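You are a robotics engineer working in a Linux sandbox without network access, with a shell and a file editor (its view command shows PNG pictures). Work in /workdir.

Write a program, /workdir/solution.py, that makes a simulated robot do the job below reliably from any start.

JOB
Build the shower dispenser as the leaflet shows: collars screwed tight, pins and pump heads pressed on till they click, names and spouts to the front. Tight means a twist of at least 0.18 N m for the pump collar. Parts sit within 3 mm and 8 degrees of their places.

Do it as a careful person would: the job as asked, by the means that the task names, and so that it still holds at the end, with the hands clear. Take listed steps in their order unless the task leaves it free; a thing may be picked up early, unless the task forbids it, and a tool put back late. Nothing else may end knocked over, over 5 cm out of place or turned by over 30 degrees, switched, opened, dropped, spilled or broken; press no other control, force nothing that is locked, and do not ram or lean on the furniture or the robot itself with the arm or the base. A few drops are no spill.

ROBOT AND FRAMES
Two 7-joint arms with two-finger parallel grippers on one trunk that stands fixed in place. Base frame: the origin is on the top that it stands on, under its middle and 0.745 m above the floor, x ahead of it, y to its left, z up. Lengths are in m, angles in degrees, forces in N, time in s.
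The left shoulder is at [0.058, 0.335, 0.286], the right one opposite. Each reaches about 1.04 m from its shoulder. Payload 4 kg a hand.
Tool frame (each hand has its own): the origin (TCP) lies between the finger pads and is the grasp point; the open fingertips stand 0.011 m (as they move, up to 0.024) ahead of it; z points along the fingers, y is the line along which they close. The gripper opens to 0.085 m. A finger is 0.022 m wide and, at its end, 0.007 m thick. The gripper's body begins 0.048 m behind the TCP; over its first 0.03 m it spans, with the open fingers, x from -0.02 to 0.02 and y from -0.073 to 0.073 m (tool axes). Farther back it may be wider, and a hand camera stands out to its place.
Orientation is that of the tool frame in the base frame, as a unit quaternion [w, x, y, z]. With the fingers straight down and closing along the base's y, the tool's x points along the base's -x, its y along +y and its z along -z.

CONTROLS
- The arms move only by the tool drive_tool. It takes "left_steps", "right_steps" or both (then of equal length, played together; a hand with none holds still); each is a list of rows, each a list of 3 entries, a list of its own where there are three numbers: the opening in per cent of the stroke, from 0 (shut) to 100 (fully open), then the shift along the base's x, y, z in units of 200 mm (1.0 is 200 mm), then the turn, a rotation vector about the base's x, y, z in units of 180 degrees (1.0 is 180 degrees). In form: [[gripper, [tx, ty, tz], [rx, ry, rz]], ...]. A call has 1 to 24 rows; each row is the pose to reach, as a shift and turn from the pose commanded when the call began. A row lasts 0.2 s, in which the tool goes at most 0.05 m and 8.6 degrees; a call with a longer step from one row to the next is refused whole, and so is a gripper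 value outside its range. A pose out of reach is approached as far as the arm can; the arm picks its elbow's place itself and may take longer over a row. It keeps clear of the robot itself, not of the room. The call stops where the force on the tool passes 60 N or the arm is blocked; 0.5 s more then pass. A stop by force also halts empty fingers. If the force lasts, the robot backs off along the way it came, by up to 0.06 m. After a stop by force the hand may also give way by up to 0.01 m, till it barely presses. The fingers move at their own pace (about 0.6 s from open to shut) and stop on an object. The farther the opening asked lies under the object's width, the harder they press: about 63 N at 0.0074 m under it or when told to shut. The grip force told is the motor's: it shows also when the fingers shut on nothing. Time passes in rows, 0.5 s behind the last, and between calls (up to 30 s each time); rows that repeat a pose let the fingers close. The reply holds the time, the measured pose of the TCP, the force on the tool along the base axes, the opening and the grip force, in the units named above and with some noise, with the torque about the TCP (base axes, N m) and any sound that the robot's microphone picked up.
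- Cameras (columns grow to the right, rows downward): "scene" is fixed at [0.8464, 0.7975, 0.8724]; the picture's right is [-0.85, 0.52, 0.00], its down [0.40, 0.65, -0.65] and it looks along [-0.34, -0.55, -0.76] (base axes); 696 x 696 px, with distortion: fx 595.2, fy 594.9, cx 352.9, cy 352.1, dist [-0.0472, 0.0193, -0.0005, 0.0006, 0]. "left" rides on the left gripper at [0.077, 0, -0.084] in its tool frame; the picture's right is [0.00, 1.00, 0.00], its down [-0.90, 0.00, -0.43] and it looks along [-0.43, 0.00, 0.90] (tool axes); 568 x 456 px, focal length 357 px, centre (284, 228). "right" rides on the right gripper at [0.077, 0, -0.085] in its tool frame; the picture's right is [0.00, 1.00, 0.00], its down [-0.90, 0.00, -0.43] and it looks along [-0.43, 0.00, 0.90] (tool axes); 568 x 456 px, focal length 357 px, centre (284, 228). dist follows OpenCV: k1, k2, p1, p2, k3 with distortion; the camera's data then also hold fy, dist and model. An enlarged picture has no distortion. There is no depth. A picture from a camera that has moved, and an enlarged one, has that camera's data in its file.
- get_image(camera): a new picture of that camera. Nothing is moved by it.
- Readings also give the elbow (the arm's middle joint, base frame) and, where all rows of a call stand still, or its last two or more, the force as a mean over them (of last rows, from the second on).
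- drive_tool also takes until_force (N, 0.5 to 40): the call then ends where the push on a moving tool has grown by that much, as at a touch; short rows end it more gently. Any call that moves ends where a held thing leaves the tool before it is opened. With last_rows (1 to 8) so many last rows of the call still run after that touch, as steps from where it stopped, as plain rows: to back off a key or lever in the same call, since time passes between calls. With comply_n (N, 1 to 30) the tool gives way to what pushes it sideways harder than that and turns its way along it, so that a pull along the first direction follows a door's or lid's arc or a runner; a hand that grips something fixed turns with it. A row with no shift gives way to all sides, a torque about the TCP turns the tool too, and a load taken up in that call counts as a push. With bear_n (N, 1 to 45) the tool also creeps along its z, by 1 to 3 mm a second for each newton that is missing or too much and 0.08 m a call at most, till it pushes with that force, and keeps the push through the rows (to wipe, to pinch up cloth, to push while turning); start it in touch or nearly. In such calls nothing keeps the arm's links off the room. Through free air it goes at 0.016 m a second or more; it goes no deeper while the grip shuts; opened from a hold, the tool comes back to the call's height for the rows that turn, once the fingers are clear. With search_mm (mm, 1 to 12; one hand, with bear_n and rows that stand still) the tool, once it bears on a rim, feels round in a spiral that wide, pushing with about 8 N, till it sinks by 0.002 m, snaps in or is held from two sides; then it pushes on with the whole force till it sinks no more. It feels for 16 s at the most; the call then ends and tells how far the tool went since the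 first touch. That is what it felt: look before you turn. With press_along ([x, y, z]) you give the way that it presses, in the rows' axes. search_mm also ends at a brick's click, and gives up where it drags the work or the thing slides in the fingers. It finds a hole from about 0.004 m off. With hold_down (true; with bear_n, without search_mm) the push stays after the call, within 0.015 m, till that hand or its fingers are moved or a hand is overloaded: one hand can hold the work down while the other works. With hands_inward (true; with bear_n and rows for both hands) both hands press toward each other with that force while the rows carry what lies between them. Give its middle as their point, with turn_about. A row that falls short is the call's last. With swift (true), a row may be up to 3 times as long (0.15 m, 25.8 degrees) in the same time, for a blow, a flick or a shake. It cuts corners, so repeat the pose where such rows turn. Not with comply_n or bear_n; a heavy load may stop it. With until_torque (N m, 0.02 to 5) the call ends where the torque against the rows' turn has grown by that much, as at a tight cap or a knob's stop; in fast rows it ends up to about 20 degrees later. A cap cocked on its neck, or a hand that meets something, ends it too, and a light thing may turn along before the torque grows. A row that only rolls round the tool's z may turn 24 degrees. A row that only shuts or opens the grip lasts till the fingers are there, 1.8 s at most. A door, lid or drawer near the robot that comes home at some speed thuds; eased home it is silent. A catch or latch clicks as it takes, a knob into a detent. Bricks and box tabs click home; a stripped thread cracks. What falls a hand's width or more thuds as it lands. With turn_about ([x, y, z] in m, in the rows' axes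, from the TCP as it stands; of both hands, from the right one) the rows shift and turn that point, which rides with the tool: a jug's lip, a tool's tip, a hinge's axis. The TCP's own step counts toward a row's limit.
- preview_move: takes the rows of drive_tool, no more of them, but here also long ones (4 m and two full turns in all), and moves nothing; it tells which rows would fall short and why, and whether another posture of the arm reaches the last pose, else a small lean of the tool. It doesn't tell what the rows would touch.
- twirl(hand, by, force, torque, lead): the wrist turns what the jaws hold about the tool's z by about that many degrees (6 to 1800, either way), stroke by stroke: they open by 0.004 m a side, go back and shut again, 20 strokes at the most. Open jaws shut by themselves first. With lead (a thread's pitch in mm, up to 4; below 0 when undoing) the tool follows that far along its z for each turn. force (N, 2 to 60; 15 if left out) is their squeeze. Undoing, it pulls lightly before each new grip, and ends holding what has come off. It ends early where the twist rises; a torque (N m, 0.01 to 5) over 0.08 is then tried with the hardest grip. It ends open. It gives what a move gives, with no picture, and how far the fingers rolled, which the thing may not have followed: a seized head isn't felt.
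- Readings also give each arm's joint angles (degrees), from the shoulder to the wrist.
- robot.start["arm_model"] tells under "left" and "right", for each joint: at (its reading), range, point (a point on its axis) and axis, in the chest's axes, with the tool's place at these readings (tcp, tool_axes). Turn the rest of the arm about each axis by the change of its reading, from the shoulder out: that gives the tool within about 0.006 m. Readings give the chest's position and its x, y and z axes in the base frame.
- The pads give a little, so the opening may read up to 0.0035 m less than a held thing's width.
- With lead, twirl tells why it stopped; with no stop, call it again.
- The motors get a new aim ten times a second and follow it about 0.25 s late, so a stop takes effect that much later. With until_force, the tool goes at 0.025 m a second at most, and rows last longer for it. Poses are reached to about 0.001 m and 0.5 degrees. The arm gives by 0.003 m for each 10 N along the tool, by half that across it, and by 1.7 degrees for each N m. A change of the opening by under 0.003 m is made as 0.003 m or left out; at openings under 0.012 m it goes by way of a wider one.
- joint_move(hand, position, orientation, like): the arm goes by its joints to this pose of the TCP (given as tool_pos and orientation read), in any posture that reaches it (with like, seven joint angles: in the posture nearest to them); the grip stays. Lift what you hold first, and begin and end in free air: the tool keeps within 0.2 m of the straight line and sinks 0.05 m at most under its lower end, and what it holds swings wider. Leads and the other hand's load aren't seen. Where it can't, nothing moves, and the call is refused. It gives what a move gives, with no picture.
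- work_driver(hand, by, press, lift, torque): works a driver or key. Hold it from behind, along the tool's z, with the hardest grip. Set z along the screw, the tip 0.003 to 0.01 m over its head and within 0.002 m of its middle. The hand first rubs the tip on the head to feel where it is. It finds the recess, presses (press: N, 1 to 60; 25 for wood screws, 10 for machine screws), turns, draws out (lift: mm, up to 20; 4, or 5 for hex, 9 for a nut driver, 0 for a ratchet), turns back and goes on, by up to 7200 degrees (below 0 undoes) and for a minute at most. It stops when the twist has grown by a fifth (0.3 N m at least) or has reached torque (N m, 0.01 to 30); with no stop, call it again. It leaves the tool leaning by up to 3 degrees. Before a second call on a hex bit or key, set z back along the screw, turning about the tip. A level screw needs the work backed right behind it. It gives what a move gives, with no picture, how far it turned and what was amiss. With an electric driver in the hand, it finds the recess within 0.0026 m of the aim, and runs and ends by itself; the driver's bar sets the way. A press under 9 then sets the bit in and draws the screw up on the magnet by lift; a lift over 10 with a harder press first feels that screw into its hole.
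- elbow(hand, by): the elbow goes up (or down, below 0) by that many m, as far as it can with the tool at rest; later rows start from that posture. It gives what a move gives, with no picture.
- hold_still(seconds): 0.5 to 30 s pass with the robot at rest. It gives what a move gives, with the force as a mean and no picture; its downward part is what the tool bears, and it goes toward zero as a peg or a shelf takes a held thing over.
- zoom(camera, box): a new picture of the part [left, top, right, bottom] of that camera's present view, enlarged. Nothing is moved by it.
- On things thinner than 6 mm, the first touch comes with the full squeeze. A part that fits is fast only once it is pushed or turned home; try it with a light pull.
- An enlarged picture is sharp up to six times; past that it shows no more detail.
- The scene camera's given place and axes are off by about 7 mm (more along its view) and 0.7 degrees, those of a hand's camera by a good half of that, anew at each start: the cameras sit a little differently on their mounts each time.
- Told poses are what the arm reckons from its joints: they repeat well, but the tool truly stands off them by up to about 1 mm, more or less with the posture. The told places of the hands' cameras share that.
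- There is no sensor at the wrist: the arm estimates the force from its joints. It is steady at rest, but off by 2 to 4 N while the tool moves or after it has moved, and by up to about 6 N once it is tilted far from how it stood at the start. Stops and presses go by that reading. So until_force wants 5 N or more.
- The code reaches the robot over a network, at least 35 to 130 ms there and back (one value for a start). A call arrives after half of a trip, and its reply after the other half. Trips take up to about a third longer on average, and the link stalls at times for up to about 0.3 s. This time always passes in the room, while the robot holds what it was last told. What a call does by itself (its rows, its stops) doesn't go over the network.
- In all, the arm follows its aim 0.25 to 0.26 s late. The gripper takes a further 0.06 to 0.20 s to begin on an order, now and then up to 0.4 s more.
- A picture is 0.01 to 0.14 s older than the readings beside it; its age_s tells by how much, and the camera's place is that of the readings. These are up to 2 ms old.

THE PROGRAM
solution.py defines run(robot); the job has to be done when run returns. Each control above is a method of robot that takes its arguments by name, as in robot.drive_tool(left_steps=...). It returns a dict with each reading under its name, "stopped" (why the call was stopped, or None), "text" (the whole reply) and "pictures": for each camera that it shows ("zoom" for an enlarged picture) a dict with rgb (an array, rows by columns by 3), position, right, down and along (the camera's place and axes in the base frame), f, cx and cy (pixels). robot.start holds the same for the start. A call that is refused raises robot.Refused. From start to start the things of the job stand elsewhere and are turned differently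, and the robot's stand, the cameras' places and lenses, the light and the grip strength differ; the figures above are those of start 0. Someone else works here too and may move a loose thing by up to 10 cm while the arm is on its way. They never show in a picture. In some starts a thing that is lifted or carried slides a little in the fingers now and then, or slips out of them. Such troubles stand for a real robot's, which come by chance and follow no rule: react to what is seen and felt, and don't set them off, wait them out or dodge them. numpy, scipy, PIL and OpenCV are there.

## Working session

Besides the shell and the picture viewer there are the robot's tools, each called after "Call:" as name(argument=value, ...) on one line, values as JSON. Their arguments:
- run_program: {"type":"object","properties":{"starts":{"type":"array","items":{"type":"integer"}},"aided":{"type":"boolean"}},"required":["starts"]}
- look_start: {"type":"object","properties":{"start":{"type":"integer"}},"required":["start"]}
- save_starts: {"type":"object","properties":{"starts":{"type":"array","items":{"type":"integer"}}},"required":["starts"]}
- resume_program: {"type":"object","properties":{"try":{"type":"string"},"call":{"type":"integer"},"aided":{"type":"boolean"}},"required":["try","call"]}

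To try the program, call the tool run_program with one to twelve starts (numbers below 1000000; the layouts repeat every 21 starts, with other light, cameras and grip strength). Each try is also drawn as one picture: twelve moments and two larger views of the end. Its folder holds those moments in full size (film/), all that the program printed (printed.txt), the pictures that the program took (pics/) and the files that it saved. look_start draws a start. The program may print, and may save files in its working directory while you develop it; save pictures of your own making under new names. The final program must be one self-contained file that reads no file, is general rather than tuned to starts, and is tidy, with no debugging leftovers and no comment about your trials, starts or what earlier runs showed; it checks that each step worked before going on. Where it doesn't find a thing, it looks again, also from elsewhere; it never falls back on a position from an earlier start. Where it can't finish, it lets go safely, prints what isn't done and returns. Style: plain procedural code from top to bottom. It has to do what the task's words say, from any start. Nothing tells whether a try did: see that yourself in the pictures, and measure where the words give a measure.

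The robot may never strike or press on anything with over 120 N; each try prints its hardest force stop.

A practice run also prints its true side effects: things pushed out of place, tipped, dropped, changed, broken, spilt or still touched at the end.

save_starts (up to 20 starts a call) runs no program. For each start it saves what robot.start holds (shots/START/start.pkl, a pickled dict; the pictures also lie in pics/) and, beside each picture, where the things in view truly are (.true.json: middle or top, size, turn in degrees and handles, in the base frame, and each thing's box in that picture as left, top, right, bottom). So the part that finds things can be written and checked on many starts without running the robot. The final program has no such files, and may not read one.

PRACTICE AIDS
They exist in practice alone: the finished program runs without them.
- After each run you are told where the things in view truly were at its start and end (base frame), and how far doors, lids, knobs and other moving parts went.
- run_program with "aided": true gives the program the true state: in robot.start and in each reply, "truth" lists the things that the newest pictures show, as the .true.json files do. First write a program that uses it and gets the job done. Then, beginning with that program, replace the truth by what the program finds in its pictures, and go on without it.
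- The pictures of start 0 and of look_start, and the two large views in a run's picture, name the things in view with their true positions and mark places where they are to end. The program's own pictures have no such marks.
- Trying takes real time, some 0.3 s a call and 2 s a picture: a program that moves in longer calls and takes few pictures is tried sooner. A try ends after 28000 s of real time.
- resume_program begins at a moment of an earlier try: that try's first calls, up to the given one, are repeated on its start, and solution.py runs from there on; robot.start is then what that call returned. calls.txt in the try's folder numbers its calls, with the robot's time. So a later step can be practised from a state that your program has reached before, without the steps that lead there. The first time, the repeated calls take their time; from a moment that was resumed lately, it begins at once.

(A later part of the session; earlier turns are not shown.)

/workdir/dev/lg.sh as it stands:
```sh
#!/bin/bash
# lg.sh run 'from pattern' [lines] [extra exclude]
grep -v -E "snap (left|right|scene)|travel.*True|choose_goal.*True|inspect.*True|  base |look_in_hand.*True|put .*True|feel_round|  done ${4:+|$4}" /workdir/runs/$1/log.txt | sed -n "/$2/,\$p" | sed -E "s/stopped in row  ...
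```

```bash
cd /workdir; cat dev/p4_arm.py dev/p5_move.py; cat dev/x0.py dev/x3.py dev/build.py
```

```text
# ---------------------------------------------------------------- the arms

HANDS = ('left', 'right')
SWIVELS = np.arange(-60, 61, 12)
STATE = {}
ARMS = {}


def command(name, **arguments):
    reply = getattr(STATE['robot'], name)(**arguments)
    STATE['clicks'] += 'snap' in str(reply.get('heard')) or 'click' in str(reply.get('heard'))
    if 'time_s' in reply:
        STATE.update(reply=reply, steady=name == 'hold_still')
    return reply


def tool(hand):
    w, x, y, z = STATE['reply'][hand + '_orientation']
    return frame(np.array(STATE['reply'][hand + '_tool_pos']) * 1000, Rotation.from_quat([x, y, z, w]).as_matrix())


def joints(hand):
    return np.array(STATE['reply'][hand + '_joint angles'], float)


def width(hand):
    return STATE['reply'][hand + '_gripper_width'] * 1000


def forward(hand, q):
    """Tool frames, joint points and joint axes for rows of joint angles."""
    arm, q = ARMS[hand], np.atleast_2d(q)
    R, p = np.tile(np.eye(3), (len(q), 1, 1)), np.zeros((len(q), 3))
    points, axes = [], []
    for point, axis, change in zip(arm['point'], arm['axis'], np.radians(q - arm['at']).T):
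        points.append(R @ point + p)
        axes.append(R @ axis)
        K = np.cross(np.eye(3), axis)
        R = R @ (np.eye(3) + np.sin(change)[:, None, None] * K + (1 - np.cos(change))[:, None, None] * (K @ K))
        p = points[-1] - R @ point
    T = np.tile(np.eye(4), (len(q), 1, 1))
    T[:, :3, :3], T[:, :3, 3] = R, p
    return T @ arm['tool'], np.stack(points, 1), np.stack(axes, 1)


def read_arms(start):
    """Take over the arms' models, and the lengths and senses that they have when stretched upright."""
    chest = frame(np.array(start['chest position']) * 1000, np.array(start['chest axes']).T)
    for hand in HANDS:
        model = start['arm_model'][hand]
        rot = Rotation.from_matrix(np.array(model['tool_axes']).T).as_matrix()
        arm = ARMS[hand] = dict(at=np.array(model['at']), range=np.array(model['range']), axis=unit(np.array(model['axis']) @ chest[:3, :3].T),
                                point=apply(chest, np.array(model['point']) * 1000), tool=chest @ frame(np.array(model['tcp']) * 1000, rot))
        T, points, axes = (a[0] for a in forward(hand, np.zeros(7)))
        arm.update(shoulder=np.r_[points[0, :2], points[1, 2]], lengths=np.diff([points[1, 2], points[3, 2], points[5, 2], T[2, 3]]),
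                   sense=np.sign(axes[np.arange(7), [2, 1, 2, 1, 2, 1, 2]]), upright=T[:3, :3], aim=tool(hand), opening=STROKE)


def settle(hand, q, T, rounds=3):
    """The joint angles nearest to the rows of q that put the tool at T."""
    for _ in range(rounds):
        now, points, axes = forward(hand, q)
        spin = Rotation.from_matrix(T[:3, :3] @ now[:, :3, :3].transpose(0, 2, 1)).as_rotvec()
        error = np.concatenate([T[:3, 3] - now[:, :3, 3], spin * 300], 1)
        J = np.concatenate([np.cross(axes, now[:, None, :3, 3] - points), axes * 300], 2)
        q = q + np.degrees(J @ np.linalg.solve(J.transpose(0, 2, 1) @ J + 25 * np.eye(6), error[..., None]))[..., 0]
    return q


def room(hand, q):
    """How far the nearest joint is from its limit."""
    limits = ARMS[hand]['range']
    return np.minimum(q - limits[:, 0], limits[:, 1] - q).min(-1)


def zyz(R):
    first = np.arctan2(R[:, 1, 2], R[:, 0, 2])
    middle = np.arccos(np.clip(R[:, 2, 2], -1, 1))
    both = np.arctan2(R[:, 1, 0] - R[:, 0, 1], R[:, 0, 0] + R[:, 1, 1])
    angles = np.degrees(np.column_stack([first, middle, both - first]))
    return angles, angles * [1, -1, 1] + [180, 0, 180]


def postures(hand, T):
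    """Elbow-up joint angles that reach T, with a cost for each, the cheapest first."""
    arm = ARMS[hand]
    upper, lower, last = arm['lengths']
    reach = T[:3, 3] - last * T[:3, 2] - arm['shoulder']
    far, along = np.linalg.norm(reach), unit(reach)
    if not upper - lower + 50 < far < upper + lower - 8:
        return np.zeros((0, 7)), np.zeros(0)
    side = unit(np.cross([0, 0, 1], along))
    swivel = np.radians(SWIVELS)[:, None]
    out = np.cos(swivel) * np.cross(along, side) + np.sin(swivel) * side
    lift = np.arccos((upper ** 2 + far ** 2 - lower ** 2) / (2 * upper * far))
    bend = 180 - np.degrees(np.arccos((upper ** 2 + lower ** 2 - far ** 2) / (2 * upper * lower)))
    z, y = np.cos(lift) * along + np.sin(lift) * out, np.cross(out, along)
    R = np.stack([np.cross(y, z), y, z], 2)
    wrists = zyz((R @ turn('y', bend)[:3, :3]).transpose(0, 2, 1) @ T[:3, :3] @ arm['upright'].T)
    q = np.vstack([np.column_stack([s, np.full(len(s), bend), w]) for s in zyz(R) for w in wrists])
    q, swivel = wrap(q * arm['sense']), np.tile(SWIVELS, 4)
    ok = (room(hand, q) > 0) & (np.abs(q[:, 2]) < 110)
    if not ok.any():
        return np.zeros((0, 7)), np.zeros(0)
    q, swivel = settle(hand, q[ok], T), swivel[ok]
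    spare = room(hand, q)
    cost = (swivel / 40) ** 2 + (np.maximum(35 - spare, 0) / 18) ** 2 + (np.maximum(25 - np.abs(q[:, 5]), 0) / 12) ** 2 + (q[:, 4] / 150) ** 2
    near = np.linalg.norm(apply(T, lattice([0], [0], (0, -100, -200)))[:, :2] - arm['shoulder'][:2], axis=1).min()
    cost += (max(45 - bend, 0) / 16) ** 2 + (max(240 - near, 0) / 25) ** 2
    order = [i for i in np.argsort(cost) if spare[i] > 4]
    return q[order], cost[order]


# ---------------------------------------------------------------- what stands where

FIXED = {}
PARTS = []
CLOUDS = {}
TABLE = [box(-1500, 1500, -1500, 1500, -100, 0)], np.eye(4)
BEHIND_TRUNK = [box(-1000, -20, -28, 28, 0, 1200)], np.eye(4)


def standing(*skip):
    """Solids and poses of all that is known to stand on the table, but for the given parts and their holders."""
    rest_of_kit = [p for p in PARTS if not any(p is s for s in skip)]
    return (list(FIXED.values()) + [(p['body']['solids'], p['pose']) for p in rest_of_kit if p['pose'] is not None]
            + [p['holder'] for p in rest_of_kit if p['holder']])


def support(point):
    """The height of the mat or the table under a point."""
    if 'mat' in FIXED and depth_in(MAT['solids'][0], apply(inverse(FIXED['mat'][1]), point) * [1, 1, 0] - [0, 0, 1]) > 0:
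        return MAT_TOP
    return 0.0


def arm_points(hand, q):
    """Points along the upper arm, the forearm and the wrist for rows of joint angles."""
    T, points, _ = forward(hand, q)
    knots = [points[:, 1], points[:, 3], points[:, 5], T[:, :3, 3] - 200 * T[:, :3, 2]]
    spans = (np.linspace(0.35, 1, 7), np.linspace(0.1, 1, 8), np.linspace(0.3, 1, 3))
    return np.concatenate([a + k * (b - a) for a, b, span in zip(knots, knots[1:], spans) for k in span])


def arm_solids(hand):
    links = [box(x - 45, x + 45, y - 45, y + 45, z - 45, z + 45) for x, y, z in arm_points(hand, joints(hand))]
    return [(links, np.eye(4)), (HAND + fingers(width(hand)), tool(hand))]


def robot_feet():
    return [(TRUNK, np.eye(4))] + [([rod(48, 0, 330, *arm['shoulder'][:2])], np.eye(4)) for arm in ARMS.values()]


def surroundings(part=None):
    """All that a hand has to keep clear of while it holds or grips the part, but for the other arm."""
    return standing(part) + ([part['holder']] if part and part['holder'] else []) + [TABLE, BEHIND_TRUNK] + robot_feet()


def obstacles(hand, part=None):
    return surroundings(part) + arm_solids(HANDS[hand == 'left'])


def hand_cloud(opening):
    """Points on the gripper in the tool frame, each with the room that it needs."""
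    key = round(opening * 2) / 2
    if key not in CLOUDS:
        solids = fingers(key)
        tips = [s for s in solids if s['hi'][2] > fingertip(key) - 10]
        groups = (skin(tips, 3.5), 0), (skin([s for s in solids if s['hi'][2] < fingertip(key) - 10], 8), 2), (skin(HAND, 12), 6)
        CLOUDS[key] = np.vstack([np.column_stack([points, np.full(len(points), need)]) for points, need in groups])
    return CLOUDS[key]


def clearance(cloud, world, enough=25.0):
    """The least room between points, each with its need, and the solids of the world; enough at the most."""
    least, low, high = enough, (cloud[:, :3] - cloud[:, 3:]).min(0), (cloud[:, :3] + cloud[:, 3:]).max(0)
    for solids, T in world:
        hull = bounds(solids)
        reach = apply(T, corners(hull))
        if (reach.min(0) > high + least).any() or (reach.max(0) < low - least).any():
            continue
        near = cloud[cloud[:, 2] - cloud[:, 3] < reach[:, 2].max() + least]
        local = apply(inverse(T), near[:, :3])
        close = -depth_in(hull, local) - near[:, 3] < least
        if close.any():
            least = min(least, *((-depth_in(s, local[close]) - near[close, 3]).min() for s in solids if not s['cut']))
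    return float(least)


def distances(points, world):
    """How far each point is from the nearest solid of the world, or 50 mm at the most."""
    least = np.full(len(points), 50.0)
    for solids, T in world:
        local = apply(inverse(T), points)
        if depth_in(bounds(solids), local).max() > -50:
            least = np.min([least] + [-depth_in(s, local) for s in solids if not s['cut']], 0)
    return least


def part_cloud(part, step=6):
    points = skin(part['body']['solids'], step)
    return np.column_stack([points, np.zeros(len(points))])


def placed(cloud, poses):
    return np.vstack([np.column_stack([apply(T, cloud[:, :3]), cloud[:, 3]]) for T in poses])


def arm_cloud(hand, q):
    points = arm_points(hand, q)
    return np.column_stack([points, np.full(len(points), 60)])


# ---------------------------------------------------------------- moving

def drive(hand, poses, **options):
    """Lead the tool through the poses, one a row. Gives why it was stopped, or None."""
    arm = ARMS[hand]
    for first in range(0, len(poses), 24):
        aim, chunk = arm['aim'], poses[first:first + 24]
        rows = [[float(np.clip(arm['opening'] / STROKE * 100, 0, 100)), ((T[:3, 3] - aim[:3, 3]) / 200).tolist(),
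                 (rotvec(T[:3, :3] @ aim[:3, :3].T) / np.pi).tolist()] for T in chunk]
        stopped = command('drive_tool', **{hand + '_steps': rows}, **options)['stopped']
        arm['aim'] = tool(hand) if stopped else chunk[-1]
        if stopped:
            return stopped
    return None


def glide(hand, T, pace=35.0, **options):
    """Go straight to T, by pace mm a row."""
    start = ARMS[hand]['aim']
    far, turned = gap(start, T)
    count = int(max(far / pace, turned / 7)) + 1
    return drive(hand, [between(start, T, (k + 1) / count) for k in range(count)], **options)


def set_opening(hand, opening):
    ARMS[hand]['opening'] = float(np.clip(opening, 0, STROKE))
    drive(hand, [ARMS[hand]['aim']])


def swing(hand, q, halvings=2):
    """Go by the joints to the posture q, in halves where the whole way is refused. Gives why it was stopped, or None."""
    T = forward(hand, q)[0][0]
    x, y, z, w = Rotation.from_matrix(T[:3, :3]).as_quat()
    try:
        stopped = command('joint_move', hand=hand, position=(T[:3, 3] / 1000).tolist(), orientation=[w, x, y, z], like=q.tolist())['stopped']
    except STATE['robot'].Refused:
        if not halvings:
            return 'refused'
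        return swing(hand, (q + joints(hand)) / 2, halvings - 1) or swing(hand, q, halvings - 1)
    ARMS[hand]['aim'] = tool(hand) if stopped else T
    return stopped


def lifted(hand, q, level):
    """The posture like q with the tool at the level, drawn in toward the shoulder as far as its reach asks."""
    arm, T = ARMS[hand], forward(hand, q)[0][0]
    if level < T[2, 3] + 1:
        return q
    goal = raised(T, level - T[2, 3])
    wrist = goal[:3, 3] - arm['lengths'][2] * goal[:3, 2] - arm['shoulder']
    spare = np.sqrt(max((arm['lengths'][:2].sum() - 10) ** 2 - wrist[2] ** 2, 0)) - np.linalg.norm(wrist[:2])
    goal[:2, 3] += min(spare, 0) * unit(wrist[:2])
    for share in (0.33, 0.67, 1):
        q = settle(hand, np.atleast_2d(q), between(T, goal, share), 2)[0]
    return q


def way_room(hand, a, b, cloud, world):
    """The least room on the way by the joints from posture a to posture b."""
    path = a + np.linspace(0, 1, int(np.abs(b - a).max() / 3) + 4)[:, None] * (b - a)
    if room(hand, b) < min(room(hand, a), 1) - 0.1:
        return -100.0
    least = clearance(arm_cloud(hand, path), world)
    return least if least < 0 else min(least, clearance(placed(cloud, forward(hand, path)[0]), world))


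def travel(hand, T, part=None):
    """Bring the tool to T over all that is known, with the part that it holds. Tells whether it got there."""
    world, here, start = obstacles(hand, part), tool(hand), joints(hand)
    cloud = hand_cloud(width(hand))[::3]
    if part:
        cloud = np.vstack([cloud, placed(part_cloud(part, 8), [part['grip']])])
    far, turned = gap(here, T)
    if far < 90 and turned < 25:
        end = settle(hand, start[None], T)[0]
        if room(hand, end) > 8 and way_room(hand, start, end, cloud, world) > (2 if far < 25 else 6):
            return not glide(hand, T)
    options, costs = postures(hand, T)
    options = options[np.argsort(costs + np.abs(options - start).max(1) / 150)]
    options = [q for q in options[:12] if clearance(arm_cloud(hand, q), world) > 0][:4]
    best, route = 2.0, None
    levels = [(z, z) for z in (0, 110, 145) * bool(part) + (180, 220, 270, 330, 400, 480)] + [(220, 0), (0, 220), (400, 0), (0, 400)]
    for (first, last), end in itertools.product(levels, options):
        a, b = lifted(hand, start, first), lifted(hand, end, last)
        least = way_room(hand, a, b, cloud, world)
        if least > best and min(way_room(hand, start, a, cloud, world), way_room(hand, b, end, cloud, world)) > -6:
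            best, route = least, (a, b)
            if least > 16:
                break
    if route is None:
        return False
    if route[0] is not start and glide(hand, forward(hand, route[0])[0][0]):
        return False
    if swing(hand, route[1]):
        return False
    return not (gap(ARMS[hand]['aim'], T)[0] > 0.5 and glide(hand, T))


def park(hand):
    """Take an arm up and aside, out of the other arm's way and of the scene camera's view."""
    shoulder = ARMS[hand]['shoulder']
    T = shift(shoulder[0], shoulder[1], 430) @ turn('z', 70 * np.sign(shoulder[1])) @ shift(340, 0, 0) @ turn('z', 180) @ DOWN
    return gap(tool(hand), T)[0] < 5 or travel(hand, T)
import pickle as _pk,time as _tm,sys as _sys,traceback as _tb
import warnings;warnings.filterwarnings('ignore')
np.set_printoptions(precision=2,suppress=True,linewidth=170)
_LOG=open('log.txt','w');_TXT=open('texts.txt','w');_N=dict(calls=0,pic=0,depth=0)
def six(T): return np.r_[T[:3,3],Rotation.from_matrix(T[:3,:3]).as_euler('xyz',degrees=True)]
def log(*a): print('%4d %6.1f'%(_N['calls'],STATE['reply']['time_s']),' '*_N['depth'],*a,file=_LOG,flush=True)
def _s(v):
    if isinstance(v,dict) and 'by_holder' in v: return 'way%d'%([i for k in KINDS.values() for i,w in enumerate(k['rests']) if w is v]+[-1])[0]
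    if isinstance(v,dict) and 'across' in v: return 'leg'
    if isinstance(v,dict): return v.get('name') or ('{'+','.join('%s:%s'%(k,_s(x)) for k,x in v.items() if k not in('body','holder','solids'))+'}' if 'P' not in v else 'body')
    if isinstance(v,np.ndarray) and v.shape==(4,4): return 'W'+str(six(inverse(WORK)@v).round(1))
    if isinstance(v,np.ndarray) and v.size>12: return 'arr%s'%(v.shape,)
    if isinstance(v,list) and len(v)>5: return 'list'
    if isinstance(v,(tuple,list)): return '('+','.join(_s(x) for x in v[:6])+')'
    if isinstance(v,float): return '%.2f'%v
    return str(v)
def _trace(name):
    f=globals()[name]
    def g(*a,**k):
        t=_tm.process_time();_N['depth']+=1
        try: r=f(*a,**k)
        finally: _N['depth']-=1
        log(name,' '.join(_s(x) for x in a),'->',_s(r),'cpu%.1f'%(_tm.process_time()-t));return r
    globals()[name]=g
_command=command
def _track(old,new,name):
    h=STATE['busy'];Tn=tool(h);To=_N.get('tool',Tn);_N['tool']=Tn;w=width(h)
    for t in new:
        c=np.array(t['centre'])*1000;same=[o for o in old if o['name']==t['name']]
        if not same or any(np.linalg.norm(np.array(o['centre'])*1000-c)<1.8 and abs(o['tilt']-t['tilt'])<3 for o in same): continue
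        gone=[o for o in same if not any(n['name']==t['name'] and np.linalg.norm(np.array(o['centre'])-n['centre'])<.0018 and abs(o['tilt']-n['tilt'])<3 for n in new)]
        if not gone: continue
        o=min(gone,key=lambda o:np.linalg.norm(np.array(o['centre'])*1000-c));b=np.array(o['centre'])*1000
        rel=apply(inverse(Tn),c)-apply(inverse(To),b)
        if np.linalg.norm(rel)<2 and np.linalg.norm(Tn[:3,3]-c)<100: continue
        if name=='zoom' and np.linalg.norm(b-c)>110: continue
        log('MOVED',name,t['name'],apply(inverse(WORK),b).round(),'->',apply(inverse(WORK),c).round(),'tilt',o['tilt'],t['tilt'],'yaw',o['yaw'],t['yaw'],'in tool',rel.round(),'dist %.0f'%np.linalg.norm(Tn[:3,3]-c))
def command(name,**k):
    _N['calls']+=1
    try: r=_command(name,**k)
    except STATE['robot'].Refused as e: log('REFUSED',name,e);raise
    extra={a:b for a,b in r.items() if not a.startswith(('left_','right_','chest')) and a not in('text','pictures','time_s','truth') and b}
    h=STATE['busy']
    if name not in('zoom',): print(_N['calls'],name,{a:b for a,b in k.items() if 'steps' not in a},r['text'],file=_TXT,flush=True)
    extra={a:(b[:110] if isinstance(b,str) else b) for a,b in extra.items() if 'joints allow' not in a and 'so far' not in a and not a.startswith('stopped in')}
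    if extra and name!='zoom': log('##',name,extra,r[h+'_ft_force'],r[h+'_gripper_width'],r[h+'_gripper_force'])
    if r.get('truth'): _track(_N.get('truth') or [],r['truth'],name);_N['truth']=r['truth']
    return r
_snap=snap
def snap(*a):
    v=_snap(*a);_N['pic']+=1;v['id']=_N['pic']
    _pk.dump(dict(view={k:x for k,x in v.items() if k not in('soft','rgb','like')},jpg=cv2.imencode('.jpg',v['rgb'],[1,96,cv2.IMWRITE_JPEG_SAMPLING_FACTOR,cv2.IMWRITE_JPEG_SAMPLING_FACTOR_444])[1],call=_N['calls'],truth=_N.get('truth'),state=_state(),reply={k:x for k,x in STATE['reply'].items() if k!='pictures'}),open('v%03d.pkl'%v['id'],'wb'))
    log('snap',v['name'],'#%d'%v['id'],'f%.0f'%v['f']);return v
def _state():
    return dict(CASTS={k:list(c) for k,c in CASTS.items()},EYES=dict(EYES),FIXED=dict(FIXED),WORK=WORK.copy(),ARMS={h:dict(a) for h,a in ARMS.items()},busy=STATE['busy'],LENSES={n:dict(l,rgb=l['rgb'].shape,soft=None) for n,l in LENSES.items()},parts=[dict({k:x for k,x in p.items() if k not in KINDS[p['kind']] and k not in('rest','onto')},rest=None if p['rest'] is None else [i for i,w in enumerate(p['rests']) if w is p['rest']]) for p in PARTS])
_N['truth']=None
def _parts():
    for p in PARTS: log(p['name'],_s(p['pose']),[i for i,w in enumerate(p['rests']) if w is p['rest']],p['done'])

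def restore(robot,blob):
    import base64,zlib
    s=_pk.loads(zlib.decompress(base64.b64decode(blob)))
    CASTS.update(s.get('CASTS',{}));EYES.update(s['EYES']);FIXED.update(s['FIXED']);WORK[:]=s['WORK'];set_base(WORK.copy());ARMS.update(s['ARMS']);STATE.update(robot=robot,reply=robot.start,busy=s['busy'],steady=False,clicks=0)
    LENSES.update({n:dict(l,rgb=np.zeros(l['rgb'],'u1')) for n,l in s['LENSES'].items()});_N['calls']=s['call']
    PARTS[:]=kit();PARTS.extend(new_part('tube','tube','wood') for _ in s['parts'][len(PARTS):])
    for p,q in zip(PARTS,s['parts']): p.update({k:x for k,x in q.items() if k!='place'},rest=None if q['rest'] is None else p['rests'][q['rest'][0]] if q['rest'] else p['anyhow'])
def P(name): return [p for p in PARTS if p['name'].startswith(name)][0]
def feel(h,tag=''):
    r=STATE['reply'];log('feel',tag,six(inverse(WORK)@tool(h))[:3],'aim',six(inverse(WORK)@ARMS[h]['aim'])[:3],r[h+'_ft_force'],r[h+'_moment'],r[h+'_gripper_width'],r[h+'_gripper_force'])
for _n in 'calibrate travel look_from find_workplace recognise recognise_anyhow seek survey inspect find take put look_in_hand choose_goal feel_round push_home press tighten come_upright make_room get_ready'.split(): _trace(_n)
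_plan=plan
def plan(p,e=None):
    t=_tm.process_time();l=_plan(p,e)
    log('plan',p['name'],l and (l['hand'],'%.1f'%l['cost'],l['opening'],_s(p['pose']@l['G']),_s(l['goal']['pose']@l['G']),'%.1f'%l['height'],bool(l['goal']['way'])),'cpu%.1f'%(_tm.process_time()-t));return l
_sb=sight_base
def sight_base(*a):
    W=WORK.copy();_sb(*a);log('base',six(inverse(W)@WORK).round(1))
_fp=fit_part
def fit_part(p):
    if p is PARTS[0]: log(six(WORK),six(EYES['left']),six(EYES['right']));_parts()
    log('=====',p['name']);r=_fp(p);log('done' if r else 'FAILED',p['name'],_s(p['pose']));return r
_TR=dict(bottle='refill bottle',plate='name plate',pump='dosing pump',bar='locking bar',trough='drip trough',grid='drip grid',collar='pump collar',head='pump head')
_seen=set()
def _truth():
    for t in _N.get('truth') or []:
        c=np.array(t['centre'])*1000;mine=[p for p in PARTS if _TR.get(p['kind'])==t['name']]
        d=[np.linalg.norm(apply(p['pose'] if p['pose'] is not None else tool(STATE['busy'])@p['grip'],(p['body']['lo']+p['body']['hi'])/2)-c) for p in mine if p['pose'] is not None or p['grip'] is not None]
        key=(t['name'],tuple((c/8).round()))
        if min(d,default=99)>8 and key not in _seen and _N.get('ready'): _seen.add(key);log('TRUTH unknown',t['name'],apply(inverse(WORK),c).round(),t['yaw'],t['tilt'],'off %.0f'%min(d,default=99))
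_snap2=snap
def snap(*a):
    v=_snap2(*a);_truth();return v
_gr=get_ready
def get_ready(r):
    x=_gr(r);_N['ready']=1;return x
_run=run
def run(robot):
    try: _run(robot)
    except Exception: log(_tb.format_exc());raise
    finally: log('END cpu',_tm.process_time())
    snap('scene',around(BASE,WORK,30))
# dev only: injected drops
import random as _rd
_DROP=dict(trough=.3,grid=.3,plate=.45,bottle=.4,bar=.4,pin=.5,pump=.45,collar=.45,head=.45)
_tried=set();_swing=swing
def swing(hand,q,halvings=2):
    p=next((p for p in PARTS if p['grip'] is not None),None)
    if p is not None and p['name'] not in _tried:
        _tried.add(p['name']);rd=_rd.Random(str(_N['seed'])+p['name'])
        if rd.random()<_DROP[p['kind']]:
            u=rd.uniform(-.1,.9);j=joints(hand)
            if u>.03: _swing(hand,j+u*(q-j))
            o=ARMS[hand]['opening'];log('INJECT',p['name'],'u%.2f'%u,_s(tool(hand)@p['grip']))
            set_opening(hand,width(hand)+3.5);set_opening(hand,o)
            return 'dropped'
    return _swing(hand,q,halvings)
def due(part): return part is _N.get('due')
def _run(robot):
    _N['seed']=round(robot.start['pictures']['scene']['f']*1000)+_SALT
    if not get_ready(robot): print('not ready');return
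    for part in list(PARTS):
        _N['due']=part
        if not part['done'] and (part['onto'] is None or part['onto']['done']) and (part['kind']!='head' or P('collar'+part['name'][4:])['done']):
            try: part['done']=fit_part(part)
            except Exception: log(_tb.format_exc());print('CRASH',part['name']);break
    print('Not done:',[p['name'] for p in PARTS if not p['done']])
_SALT=0
"""build.py [extra files]: parts p0..p9 plus the given files -> solution.py"""
import sys,glob
fs=sorted(glob.glob('/workdir/dev/p[0-9]*.py'))+sys.argv[1:]
open('/workdir/solution.py','w').write('\n\n\n'.join(open(f).read().strip('\n') for f in fs)+'\n')
```

```bash
cd /workdir; for s in 1 2 3 5 7 8 10 11 13 14 18 20; do echo "--- $s"; grep -E "INJECT|FAILED|Traceback|END cpu" runs/020_start$s/log.txt | sed -E 's/ of the / /; s/ bottle//; s/  +/ /g' | cut -c1-60 | awk '{printf "%s %s %s %s %s | ", $2,$3,$4,$5,($3=="INJECT"?"":$6)}'; echo; done; grep -A25 Traceback runs/020_start13/log.txt | tail -22
```

```text
--- 1
128.8 INJECT drip trough  | 512.2 INJECT first pin  | 891.6 INJECT pump orange  | 1325.0 FAILED pump orange None | 1371.6 INJECT pump blue  | 1492.2 INJECT collar green  | 1985.6 INJECT collar blue  | 2778.6 FAILED collar blue W[ | 2832.9 END cpu 1308.874297757  | 
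--- 2
194.3 INJECT orange name  | 257.2 INJECT blue name  | 279.9 FAILED blue name plate | 299.6 INJECT green u0.54  | 383.3 INJECT orange u0.82  | 464.8 INJECT blue u0.44  | 543.0 FAILED blue W[-116.8 30.2 | 608.7 INJECT first pin  | 715.5 INJECT second pin  | 874.6 INJECT pump green  | 1281.4 INJECT head orange  | 1936.1 FAILED head orange W[ | 1936.1 END cpu 424.967891602  | 
--- 3
234.6 INJECT drip grid  | 305.9 INJECT green name  | 430.1 INJECT blue u0.38  | 910.0 FAILED green name plate | 938.3 INJECT orange name  | 959.7 FAILED orange name plate | 1227.0 INJECT second pin  | 1403.6 INJECT pump orange  | 1584.5 INJECT pump blue  | 2807.4 FAILED pump blue None | 2846.5 INJECT collar green  | 3122.5 INJECT collar orange  | 3397.7 INJECT head orange  | 3495.2 END cpu 1201.792481233  | 
--- 5
101.5 INJECT drip trough  | 265.3 INJECT blue name  | 639.6 FAILED blue name plate | 800.9 INJECT locking bar  | 941.8 INJECT head orange  | 1016.8 FAILED locking bar W[116.8 | 1039.6 INJECT first pin  | 1142.3 INJECT second pin  | 1277.0 INJECT pump blue  | 1404.0 INJECT collar green  | 3607.5 FAILED collar orange W[ | 3632.3 INJECT collar blue  | 3793.2 INJECT head green  | 3860.4 INJECT head blue  | 4034.4 END cpu 1610.834877516  | 
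--- 7
327.7 INJECT green name  | 370.8 INJECT blue u0.84  | 386.5 FAILED green name plate | 412.3 INJECT orange name  | 485.2 INJECT blue name  | 717.8 INJECT first pin  | 852.3 INJECT second pin  | 1024.8 INJECT pump green  | 1095.5 INJECT pump orange  | 2127.5 FAILED pump orange None | 2167.7 INJECT pump blue  | 2998.9 FAILED head green W[112.2 | 3039.3 END cpu 1345.913593019  | 
--- 8
259.2 INJECT blue name  | 280.4 FAILED blue name plate | 402.7 INJECT orange u0.61  | 589.0 INJECT second pin  | 661.9 INJECT pump green  | 1807.1 FAILED pump green None | 1844.2 INJECT pump orange  | 2023.2 INJECT pump blue  | 2462.1 FAILED pump blue None | 2651.2 END cpu 1484.534562743  | 
--- 10
99.0 INJECT drip trough  | 230.3 INJECT orange name  | 289.3 INJECT blue name  | 878.7 FAILED blue name plate | 903.2 INJECT green u0.07  | 1069.5 INJECT first pin  | 1144.3 INJECT second pin  | 1213.6 INJECT pump green  | 1460.2 INJECT pump blue  | 1525.2 INJECT collar green  | 3002.0 INJECT head green  | 3340.5 FAILED head green W[ | 3358.7 INJECT head orange  | 3687.1 FAILED head orange W[ | 3721.7 END cpu 1218.253100163  | 
--- 11
214.3 INJECT orange name  | 318.5 INJECT green u0.19  | 565.7 INJECT first pin  | 2165.2 FAILED second pin W[ | 2184.1 INJECT pump green  | 2732.7 INJECT pump blue  | 3830.4 FAILED collar green None | 4030.6 INJECT collar blue  | 4207.4 INJECT head orange  | 4253.8 INJECT head green  | 4327.8 END cpu 1651.872937821  | 
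--- 13
239.8 INJECT blue name  | 264.7 FAILED blue name plate | 284.5 INJECT green u-0.03  | 559.8 FAILED first pin W[ | 706.1 INJECT pump green  | 1106.8 FAILED pump green None | 1217.6 INJECT collar orange  | 1388.5 INJECT collar blue  | 1559.5 Traceback (most recent call | if r else 'FAILE  | 1559.5 END cpu 582.929908605  | 
--- 14
158.2 INJECT drip grid  | 408.9 FAILED drip grid W[ | 513.7 INJECT green name  | 1565.9 FAILED green name plate | 1681.2 INJECT blue name  | 2202.4 INJECT green u0.45  | 2516.5 FAILED blue name plate | 2601.1 INJECT orange u0.01  | 3718.9 FAILED locking bar W[164.7 | 3735.0 INJECT first pin  | 3807.8 INJECT second pin  | 3927.2 FAILED second pin None | 3944.6 INJECT pump green  | 4015.5 INJECT head blue  | 4084.0 FAILED pump green W[ | 4534.9 END cpu 1620.255515385  | 
--- 18
197.7 INJECT drip grid  | 247.9 FAILED drip grid W[ | 310.9 INJECT green name  | 785.5 FAILED green name plate | 802.3 INJECT orange name  | 835.2 FAILED orange name plate | 855.6 INJECT blue name  | 886.5 FAILED blue name plate | 905.9 INJECT green u0.44  | 980.8 INJECT orange u0.27  | 1062.7 FAILED orange None  | 1265.1 FAILED locking bar W[ | 3348.0 FAILED first pin None | 3408.6 INJECT second pin  | 4245.2 FAILED second pin W[ | 4337.5 INJECT pump blue  | 4401.1 INJECT collar green  | 5591.0 FAILED collar green None | 7056.8 FAILED collar blue W[146.6 | 7056.8 END cpu 3774.532906455  | 
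--- 20
151.8 INJECT drip grid  | 218.3 INJECT green name  | 330.8 INJECT blue name  | 492.8 INJECT orange u0.16  | 721.4 INJECT second pin  | 868.7 INJECT pump green  | 1027.3 INJECT pump blue  | 1555.5 INJECT collar blue  | 3807.2 FAILED collar blue W[ | 3900.5 END cpu 1685.787616352  | 
 970 1559.5  Traceback (most recent call last):
  File "solution.py", line 2145, in _run
    try: part['done']=fit_part(part)
                      ~~~~~~~~^^^^^^
  File "solution.py", line 2100, in fit_part
    log('=====',p['name']);r=_fp(p);log('done' if r else 'FAILED',p['name'],_s(p['pose']));return r
                             ~~~^^^
  File "solution.py", line 1966, in fit_part
    if leg is None and (part['pose'] is None or not make_room(part)):
                                                    ~~~~~~~~~^^^^^^
  File "solution.py", line 2040, in g
    try: r=f(*a,**k)
           ~^^^^^^^^
  File "solution.py", line 1953, in make_room
    loose = [p for p in PARTS if p is not part and not p['done'] and p['pose'] is not None and not p['rest']['holder']]
                                                                                                   ~~~~~~~~~^^^^^^^^^^
TypeError: 'NoneType' object is not subscriptable

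 970 1559.5  END cpu 582.929908605
 972 1563.3  snap scene #398 f1945
```

```bash
cd /workdir; for s in 2:blue 3:orange 8:blue 13:blue 7:green 18:orange 18:blue; do r=${s%:*}; c=${s#*:}; echo "--- $s"; dev/lg.sh 020_start$r "===== $c name" 400 'recognise |look_from' | sed '/FAILED/q' | sed -n '/INJECT/,$p' | head -22 | cut -c1-140; done
```

```text
--- 2:blue
 214 257.2 INJECT blue name plate u0.45 W[136.5 -92.6 91.8 0. 0.1 -0.1]
 215 258.5 MOVED drive_tool name plate [137. -93. 106.] -> [104. -87. 8.] tilt 1 64 yaw 45.0 59.0 in tool [ 7. -33. 98.] dist 132
 216 259.5 travel left W[ 30. 61.8 108.3 180. 0. 90. ] blue name plate -> False
 216 259.5 put blue name plate leg -> False
 220 267.0 TRUTH unknown name plate [104. -87. 8.] 59.0 64 off 80
 221 267.0 seek blue name plate scene arr(28, 3) 0.72 True -> True
 221 267.0 survey (blue name plate) True -> None
 221 267.0 find blue name plate -> True
 221 267.0 plan blue name plate None
 225 274.3 inspected 0.91 way1 W[ 117.4 -84.5 2.9 -137.3 -89.9 152.6]
 226 274.3 plan blue name plate None
 231 279.9 inspected 0.89 way1 W[ 117.4 -83.8 2.9 -138.4 -89.9 152.6]
 232 279.9 plan blue name plate None
 232 279.9 make_room blue name plate -> False
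 232 279.9 FAILED blue name plate W[ 117.4 -83.8 2.9 -138.4 -89.9 152.6]
--- 3:orange
 738 938.3 INJECT orange name plate u0.70 W[ 88.1 -50.3 64. 0.1 0. -0.2]
 739 939.6 MOVED drive_tool name plate [ 89. -49. 79.] -> [110. -50. 3.] tilt 1 90 yaw 90.0 90.0 in tool [ 0. -21. 76.] dist 108
 740 940.6 travel left W[ 29.9 -0.1 109.3 -180. 0. -90. ] orange name plate -> False
 740 940.6 put orange name plate leg -> False
 744 946.8 TRUTH unknown name plate [110. -50. 3.] 90.0 90 off 160
 745 946.8 seek orange name plate scene arr(36, 3) 0.72 True -> True
 745 946.8 survey (orange name plate) True -> None
 745 946.8 find orange name plate -> True
 745 946.8 plan orange name plate None
 749 953.8 inspected 1.0 way1 W[ 125.1 -50.2 2.8 123. -89.7 -123. ]
 750 953.8 plan orange name plate None
 755 959.7 inspected 1.0 way1 W[ 124.9 -49.9 2.8 123.2 -89.7 -123.2]
 756 959.7 plan orange name plate None
 756 959.7 make_room orange name plate -> False
 756 959.7 FAILED orange name plate W[ 124.9 -49.9 2.8 123.2 -89.7 -123.2]
--- 8:blue
 212 259.2 INJECT blue name plate u0.35 W[ 149.2 -128.2 89.7 0.2 0. 0.1]
 213 260.5 MOVED drive_tool name plate [ 148. -130. 105.] -> [ 148. -171. 15.] tilt 1 179 yaw 45.0 -138.0 in tool [41. -0. 90.] dist 127
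 214 261.4 travel left W[ 30. 61.9 108.3 180. 0. -90. ] blue name plate -> False
 214 261.4 put blue name plate leg -> False
 218 268.4 TRUTH unknown name plate [ 148. -171. 15.] -138.0 180 off 161
 219 268.4 seek blue name plate scene arr(28, 3) 0.72 True -> True
 219 268.4 survey (blue name plate) True -> None
 219 268.4 find blue name plate -> True
 219 268.4 plan blue name plate None cpu1.1
 223 277.0 inspected 0.94 way0 W[ 148.5 -170.5 29.6 180. 0.1 -2.8]
 224 277.0 plan blue name plate None
 227 280.4 inspected 1.0 way0 W[ 148.7 -170.4 29.5 180. 0.1 -2.7]
 228 280.4 plan blue name plate None
 228 280.4 make_room blue name plate -> False
 228 280.4 FAILED blue name plate W[ 148.7 -170.4 29.5 180. 0.1 -2.7]
--- 13:blue
 192 239.8 INJECT blue name plate u0.47 W[136.9 -86.4 90.4 -0.4 -0.1 0.2]
 193 241.1 MOVED drive_tool name plate [137. -85. 106.] -> [116. -86. 3.] tilt 1 90 yaw 45.0 45.0 in tool [ -0. -20. 103.] dist 134
 194 242.1 travel left W[ 30.1 62.5 109.1 180. 0. 90. ] blue name plate -> False
 194 242.1 put blue name plate leg -> False
 198 249.7 TRUTH unknown name plate [116. -86. 3.] 45.0 90 off 93
 200 249.7 seek blue name plate scene arr(28, 3) 0.72 True -> True cpu1.5
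 200 249.7 survey (blue name plate) True -> None cpu1.6
 200 249.7 find blue name plate -> True cpu1.6
 200 249.7 plan blue name plate None
 204 257.9 inspected 0.99 way1 W[130.1 -86.5 2.4 91.1 -89.9 -91.2]
 205 257.9 plan blue name plate None
 210 264.7 inspected 1.0 way1 W[130.3 -85.7 2.3 96. -89.9 -95. ]
 211 264.7 plan blue name plate None
 211 264.7 make_room blue name plate -> False
 211 264.7 FAILED blue name plate W[130.3 -85.7 2.3 96. -89.9 -95. ]
--- 7:green
 212 327.7 INJECT green name plate u0.74 W[ 79.7 -128.4 88.4 -0.1 -0. -0.3]
 213 329.0 MOVED drive_tool name plate [ 79. -128. 103.] -> [ 80. -196. 15.] tilt 0 180 yaw 90.0 -89.0 in tool [-68. 1. 88.] dist 136
 214 330.0 travel right W[ 30. -62.2 108.3 180. 0. 90. ] green name plate -> False
 214 330.0 put green name plate leg -> False
 218 335.6 TRUTH unknown name plate [ 80. -196. 15.] -89.0 180 off 93
 219 335.6 seek green name plate scene arr(35, 3) 0.72 True -> True
 219 335.6 survey (green name plate) True -> None
 219 335.6 find green name plate -> True
 219 335.6 plan green name plate None
 223 343.6 inspected 0.98 way0 W[ 80.3 -195.7 29.6 -179.9 0. 1.8]
 224 343.6 plan green name plate None
 229 350.0 inspected 0.97 way0 W[ 80.1 -196.1 29.6 -179.9 -0. 0. ]
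 230 350.0 plan green name plate None
 230 350.0 plan blue bottle ('right', '4.2', 60.0, 'W[ 19.1 -185.8 77.3 -179.9 -0.1 -32.2]', 'W[ -21.9 -203.4 77.3 -179.9 -0. -0. ]', '0.0',
 236 359.1 inspected 0.96 way0 W[ 18.2 -185.9 -0.6 -0.1 -0.1 58.1]
 237 359.1 plan blue bottle ('right', '4.0', 60.0, 'W[ 18. -185.9 77.1 -179.9 -0.1 -31.9]', 'W[ -21.9 -203.4 77.3 -179.9 -0. -0. ]', '0.0', 
 240 362.9 last look 0.98 1.0 (0.56, 0.16)
 243 367.9 MOVED drive_tool refill bottle [ 18. -186. 52.] -> [ 18. -186. 56.] tilt 0 1 yaw 148.0 148.0 in tool [-0. -0. 8.] dist 34
 244 368.7 take blue bottle leg -> True
 245 370.8 INJECT blue bottle u0.84 W[ -14.8 -200.1 38. -0.2 -0.2 84.6]
 246 371.8 MOVED drive_tool refill bottle [ -15. -200. 82.] -> [ -15. -200. 52.] tilt 1 0 yaw 175.0 175.0 in tool [-0. 0. 30.] dist 63
 247 372.8 travel right W[ -22. -203.5 116.4 -179.9 -0. -0. ] blue bottle -> False
--- 18:orange
 497 802.3 INJECT orange name plate u0.14 W[ 161. -152.3 56.5 -0.1 -0.1 -0.1]
 498 803.5 MOVED drive_tool name plate [ 162. -152. 71.] -> [ 133. -149. 3.] tilt 1 90 yaw 90.0 65.0 in tool [-3. 29. 68.] dist 102
 499 805.2 travel left W[ 30. 0. 109. -180. 0. -90.] orange name plate -> False
 499 805.2 put orange name plate leg -> False
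 503 811.0 TRUTH unknown name plate [ 133. -149. 3.] 65.0 90 off 114
 504 811.0 seek orange name plate scene arr(35, 3) 0.72 True -> True
 504 811.0 survey (orange name plate) True -> None cpu1.0
 504 811.0 find orange name plate -> True cpu1.0
 504 811.0 plan orange name plate None
 508 818.1 inspected 1.0 way1 W[ 145.9 -155.4 2.6 168. -90. 166.9]
 509 818.1 plan orange name plate None
 514 824.1 inspected 1.0 way1 W[ 145.7 -155.7 2.4 170.5 -89.9 164.6]
 515 824.1 plan orange name plate None
 515 824.1 plan drip grid None
 520 829.5 inspected 0.90 way2 W[120.7 -25.7 18. -48.5 90. 133.9]
 521 829.5 plan drip grid None
 526 835.2 inspected 0.78 way2 W[120.5 -25.5 18. -58. 90. 123.5]
 527 835.2 seek drip grid left arr(15, 3) 0.84 True -> False
 528 835.2 plan drip grid None
 528 835.2 make_room orange name plate -> False cpu1.9
 528 835.2 FAILED orange name plate W[ 145.7 -155.7 2. 131.4 -89.9 -155.3]
--- 18:blue
 544 855.6 INJECT blue name plate u0.13 W[ 176. -218.6 93. -0.1 0. -0.1]
 545 856.9 MOVED drive_tool name plate [ 177. -219. 107.] -> [ 157. -228. 9.] tilt 1 110 yaw 90.0 83.0 in tool [ 9. 20. 98.] dist 130
 546 858.0 MOVED drive_tool name plate [ 157. -228. 9.] -> [ 156. -228. 9.] tilt 110 116 yaw 83.0 84.0 in tool [ 0. 1. -0.] dist 130
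 546 858.0 travel left W[ 30. 62.3 108.2 -180. 0. -90. ] blue name plate -> False
 546 858.0 put blue name plate leg -> False
 550 863.8 TRUTH unknown name plate [ 156. -228. 9.] 84.0 116 off 82
 553 863.8 recognise_anyhow blue name plate scene [641.25 -23.14 14.5 ] -> (0.88,way-1,W[ 169. -229.7 18.1 170.9 61.8 -13.7]) cpu2.2
 553 863.8 seek blue name plate scene arr(35, 3) 0.72 True -> True cpu3.5
 553 863.8 survey (blue name plate) True -> None cpu3.6
 553 863.8 find blue name plate -> True cpu3.6
 553 863.8 plan blue name plate None
 557 873.6 inspected 0.92 way-1 W[ 168.5 -228.9 16.5 -178. -62.8 172.3]
 558 873.6 plan blue name plate None
 561 876.4 inspected 0.92 way-1 W[ 168. -229.8 16.7 -180. -61.6 173.8]
 562 876.4 plan blue name plate None
 562 876.4 plan orange name plate None
 567 881.4 inspected 1.0 way1 W[ 145.9 -155.3 1.9 155.4 -90. 179.9]
 568 881.4 plan orange name plate None
 573 886.5 inspected 1.0 way1 W[ 145.9 -155.7 1.7 160.7 -89.9 174.5]
 574 886.5 plan orange name plate None
 574 886.5 make_room blue name plate -> False
 574 886.5 FAILED blue name plate W[ 168. -229.8 16.7 -180. -61.6 173.8]
```

```bash
cd /workdir; for f in runs/01[789]_*/log.txt runs/020_*/log.txt; do grep -H "held thing left" $f | sed -E 's/runs\///; s/\/log.txt//; s/\{.*//' | awk '{printf "%s %s %s | ", $1,$3,$5}'; done; echo; for r in 019_start4 020_start3 020_start11 020_start14 020_start18 020_start5; do echo "-- $r"; grep -B4 -A2 "held thing left" runs/$r/log.txt | grep -E "MOVED|held thing|take" | sed -E 's/\{.*/LEFT/; s/  +/ /g' | cut -c1-130 | head -14; done
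```

```text
017_start0: 210.9 drive_tool | 017_start2: 163.6 drive_tool | 017_start2: 220.8 drive_tool | 018_start0: 114.1 drive_tool | 018_start0: 209.4 drive_tool | 018_start0: 395.1 joint_move | 018_start8: 771.8 drive_tool | 018_start8: 1051.5 joint_move | 018_start8: 1161.8 drive_tool | 019_start9: 146.7 joint_move | 020_start11: 334.4 drive_tool | 020_start11: 1202.5 drive_tool | 020_start18: 1125.0 drive_tool | 020_start18: 1653.3 drive_tool | 020_start18: 1794.5 drive_tool | 020_start18:1232 ##  | 020_start18:2011 ##  | 020_start3:1246 ##  | 020_start3:1430 ##  | 020_start7: 924.8 joint_move | 020_start7:1364 ##  | 020_start7:1636 ##  | 
-- 019_start4
-- 020_start3
1244 1668.1 take pump of the blue bottle leg -> True cpu0.1
1246 1676.2 ## joint_move LEFT
1246 1676.2 MOVED joint_move refill bottle [ 0. 2. 58.] -> [ 1. 4. 58.] tilt 0 0 yaw 0.0 0.0 in tool [-266. 272. 87.] dist 163
1246 1676.2 MOVED joint_move refill bottle [ 1. 64. 58.] -> [ 1. 66. 58.] tilt 0 0 yaw 90.0 90.0 in tool [-337. 289. 77.] dist 190
1428 2041.0 take pump of the blue bottle leg -> True cpu0.1
1430 2049.1 ## joint_move LEFT
1430 2049.1 MOVED joint_move dosing pump [ -34. -313. 113.] -> [ 227. -106. 4.] tilt 85 93 yaw 127.0 32.0 in tool [ 101. -103. 213
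1430 2049.1 MOVED joint_move drip grid [61. 2. 20.] -> [61. 4. 20.] tilt 0 0 yaw 90.0 90.0 in tool [-318. 184. 131.] dist 195
-- 020_start11
 259 334.4 ## drive_tool LEFT
 777 1202.5 ## drive_tool LEFT
 777 1202.5 take second pin leg -> True cpu0.1
-- 020_start14
-- 020_start18
 741 1125.0 ## drive_tool LEFT
 741 1125.0 MOVED drive_tool locking bar [ -0. -1. 117.] -> [ 2. -1. 92.] tilt 1 0 yaw 90.0 89.0 in tool [-1. 3. 12.] dist 33
 949 1652.4 MOVED drive_tool refill bottle [ 2. -62. 59.] -> [ 6. -61. 64.] tilt 0 4 yaw -1.0 0.0 in tool [ 3. -0. 3.] dist 85
 949 1652.4 MOVED drive_tool refill bottle [ 1. 62. 59.] -> [ 7. 63. 64.] tilt 2 7 yaw -90.0 -90.0 in tool [ 2. -2. 3.] dist 198
 949 1652.4 MOVED drive_tool locking bar [ 1. 0. 94.] -> [11. 1. 99.] tilt 3 10 yaw 92.0 89.0 in tool [ 2. -5. 6.] dist 131
 949 1652.4 MOVED drive_tool drip trough [62. -1. 14.] -> [63. -1. 16.] tilt 0 4 yaw 90.0 90.0 in tool [6. 2. 1.] dist 178
 950 1653.3 ## drive_tool LEFT
 950 1653.3 MOVED drive_tool refill bottle [ 6. -61. 64.] -> [ 2. -61. 58.] tilt 4 0 yaw 0.0 0.0 in tool [51. 3. 5.] dist 118
 950 1653.3 MOVED drive_tool refill bottle [ 7. 63. 64.] -> [ 2. 63. 59.] tilt 7 2 yaw -90.0 -90.0 in tool [50. 3. 5.] dist 210
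 986 1794.5 ## drive_tool LEFT
 986 1794.5 MOVED drive_tool locking bar [ 7. 2. 105.] -> [ 2. 1. 92.] tilt 22 0 yaw 94.0 89.0 in tool [10. -0. 10.] dist 128
 988 1797.4 take first pin leg -> False cpu0.1
1231 2480.8 MOVED drive_tool refill bottle [ 2. -62. 58.] -> [ 6. -62. 65.] tilt 1 5 yaw 0.0 0.0 in tool [-0. -1. 2.] dist 84
1231 2480.8 MOVED drive_tool refill bottle [-1. 63. 59.] -> [ 4. 63. 65.] tilt 1 5 yaw -90.0 -90.0 in tool [-1. -1. 2.] dist 197
-- 020_start5
```

```bash
cd /workdir; dev/lg.sh 020_start13 "===== first pin" 400 'recognise |look_from|short' | sed '/FAILED/q' | head -24 | cut -c1-150; echo; dev/lg.sh 020_start7 "===== head.*green" 400 'recognise |look_from|short' | sed '/FAILED/q' | head -40 | cut -c1-150
```

```text
 380 514.4 ===== first pin
 380 514.4 plan first pin ('left', '5.2', 31.0, 'W[175.6 264.1 49.6 179.8 -15.1 15.3]', 'W[ -4.4 -97.5 121.9 180. -15. -30. ]', '0.0', False) cpu2.4
 386 528.4 inspected 0.98 way0 W[179.6 264.9 22.8 -0.2 0. 45.2]
 387 528.4 plan first pin ('left', '4.0', 31.0, 'W[174.7 263.6 49.6 179.8 -15.1 15.3]', 'W[ -4.4 -97.5 121.9 180. -15. -30. ]', '0.0', False)
 390 533.0 last look 0.96 1.0 (0.07, 0.14)
 394 538.7 take first pin leg -> True
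 401 548.5 ## drive_tool {'stopped': 'the force on the tool changed by as much as was asked; the commanded pose now li'} [0.6, 0.3, 2.2] 0.01 32.8
 405 551.8 ## drive_tool {'heard': 'snap'} [-1.6, 2.8, 16.0] 0.01 31.8
 406 552.6 push_home left 50 -> True
 415 559.8 measured W[ 0. -100.3 95.2 0.1 1. -0. ] 0.50
 415 559.8 FAILED first pin W[ 0.2 -100.2 94.3 0.2 0.1 -0. ]

1623 2777.3 ===== head green bottle
1623 2777.3 plan head green bottle ('left', '2.5', 42.0, 'W[ 91.8 339.5 27. 179.9 0.1 29.8]', 'W[ 0. -62. 159.6 180. 0. 30. ]', '0.0', False)
1627 2782.9 inspected 0.94 way0 W[ 91. 339.1 -0.5 -0.1 0. -0.2]
1628 2782.9 plan head green bottle ('left', '2.5', 42.0, 'W[ 91. 339.1 27.1 179.9 0.1 29.8]', 'W[ 0. -62. 159.6 180. 0. 30. ]', '0.0', False)
1631 2786.8 last look 0.95 1.0 (0.49, 0.30)
1635 2792.6 take head green bottle leg -> True
1636 2795.1 ## joint_move {'stopped': 'stopped (left hand): LEFT} [-2.0, 1.2, 0.8] 0.01 0.1
1636 2795.1 travel left W[ -0.2 -62. 200.7 180. 0. 30. ] head green bottle -> False
1636 2795.1 put head green bottle leg -> False
1647 2801.3 recognise_anyhow head green bottle scene [586.92 275.09 23. ] -> (0.57,way-1,W[ 95.8 64.2 22.1 -140.6 5.6 -92.6]) cpu6.9
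1648 2801.3 recognise_anyhow head green bottle scene [697.99 480.72 21.91] -> (0.34,way-1,W[ 201.7 259.1 14.2 -102.4 1.6 -87.5]) cpu4.2
1649 2801.3 recognise_anyhow head green bottle scene [697.99 529.82 21.88] -> (0.33,way-1,W[ 202. 303.2 14. -101. 1.3 -87.7]) cpu3.6
1649 2801.3 seek head green bottle scene arr(35, 3) 0.72 True -> False cpu34.3
1661 2801.3 recognise_anyhow head green bottle scene [586.13 274.73 22.28] -> (0.55,way-1,W[ 95.6 66. 21.8 -135.6 -15. -88.8]) cpu7.4
1662 2801.3 recognise_anyhow head green bottle scene [519.76 238.73 63.21] -> (0.57,way-1,W[ 23.2 13.5 59.9 -167.2 -70.9 -13.8]) cpu9.2
1663 2801.3 recognise_anyhow head green bottle scene [518.62 307.43 51.42] -> (0.54,way-1,W[ 23.8 81.9 41.3 -119.1 -58. -79.6]) cpu9.6
1663 2801.3 seek head green bottle scene arr(6, 3) 0.72 True -> False cpu38.8
1673 2801.3 recognise_anyhow head green bottle scene [773.78 673.17 10.09] -> (0.69,way-1,W[ 285.4 460.2 2. -104.8 -67.1 -75.8]) cpu6.6
1674 2801.3 recognise_anyhow head green bottle scene [771.02 710.39 10.11] -> (0.69,way-1,W[287.3 486.3 2.4 97.7 -19.3 86.5]) cpu6.0
1675 2801.3 recognise_anyhow head green bottle scene [101.26 509.07 10.51] -> (0.50,way-1,W[-374.5 309.6 1.2 100.2 -72.9 -7.4]) cpu7.3
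1675 2801.3 seek head green bottle scene arr(59, 3) 0.72 True -> False cpu33.9
1675 2801.3 survey (head green bottle) True -> None cpu107.1
1684 2916.2 recognise_anyhow head green bottle left [474.95 381.08 22.06] -> (0.37,way-1,W[ -7.4 179.6 16.6 114.2 -55.9 -23.2]) cpu4.7
1685 2916.2 recognise_anyhow head green bottle left [577.31 248.5 39.06] -> (0.53,way-1,W[ 99.2 39. 28. -108.9 -84.2 127.5]) cpu8.5
1686 2916.2 recognise_anyhow head green bottle left [587.27 275.71 22.12] -> (0.53,way-1,W[ 93.3 64.6 22.2 -140.8 7. -94.5]) cpu8.5
1686 2916.2 seek head green bottle left arr(35, 3) 0.72 True -> True cpu31.7
1686 2916.2 find head green bottle -> True cpu139.0
1686 2916.2 plan head green bottle None cpu1.2
1690 2954.1 inspected 0.72 way2 W[111.9 64.9 12.8 89.9 -0.1 -88.7]
1702 2954.1 recognise_anyhow head green bottle left [577.4 256.15 38.47] -> (0.51,way-1,W[104.5 41.5 29.6 75.9 -27.4 -81.2]) cpu8.1
1703 2954.1 recognise_anyhow head green bottle left [576.49 156.01 39.98] -> (0.67,way-1,W[ 74.7 -62.7 37.5 111.1 0.3 89.7]) cpu8.5
1704 2954.1 recognise_anyhow head green bottle left [576.53 225. 40.14] -> (0.55,way-1,W[ 73.1 7.3 31.8 -170.7 -73.1 -18.4]) cpu8.8
1704 2954.1 seek head green bottle left arr(15, 3) 0.77 True -> False cpu38.9
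1705 2954.1 plan head green bottle None cpu1.3
1708 2998.9 inspected 0.89 way2 W[112.2 64.9 12.8 89.9 -0.1 -86.7]
1709 2998.9 plan head green bottle None cpu1.3
1709 2998.9 make_room head green bottle -> False
1709 2998.9 FAILED head green bottle W[112.2 64.9 12.8 89.9 -0.1 -86.7]
```

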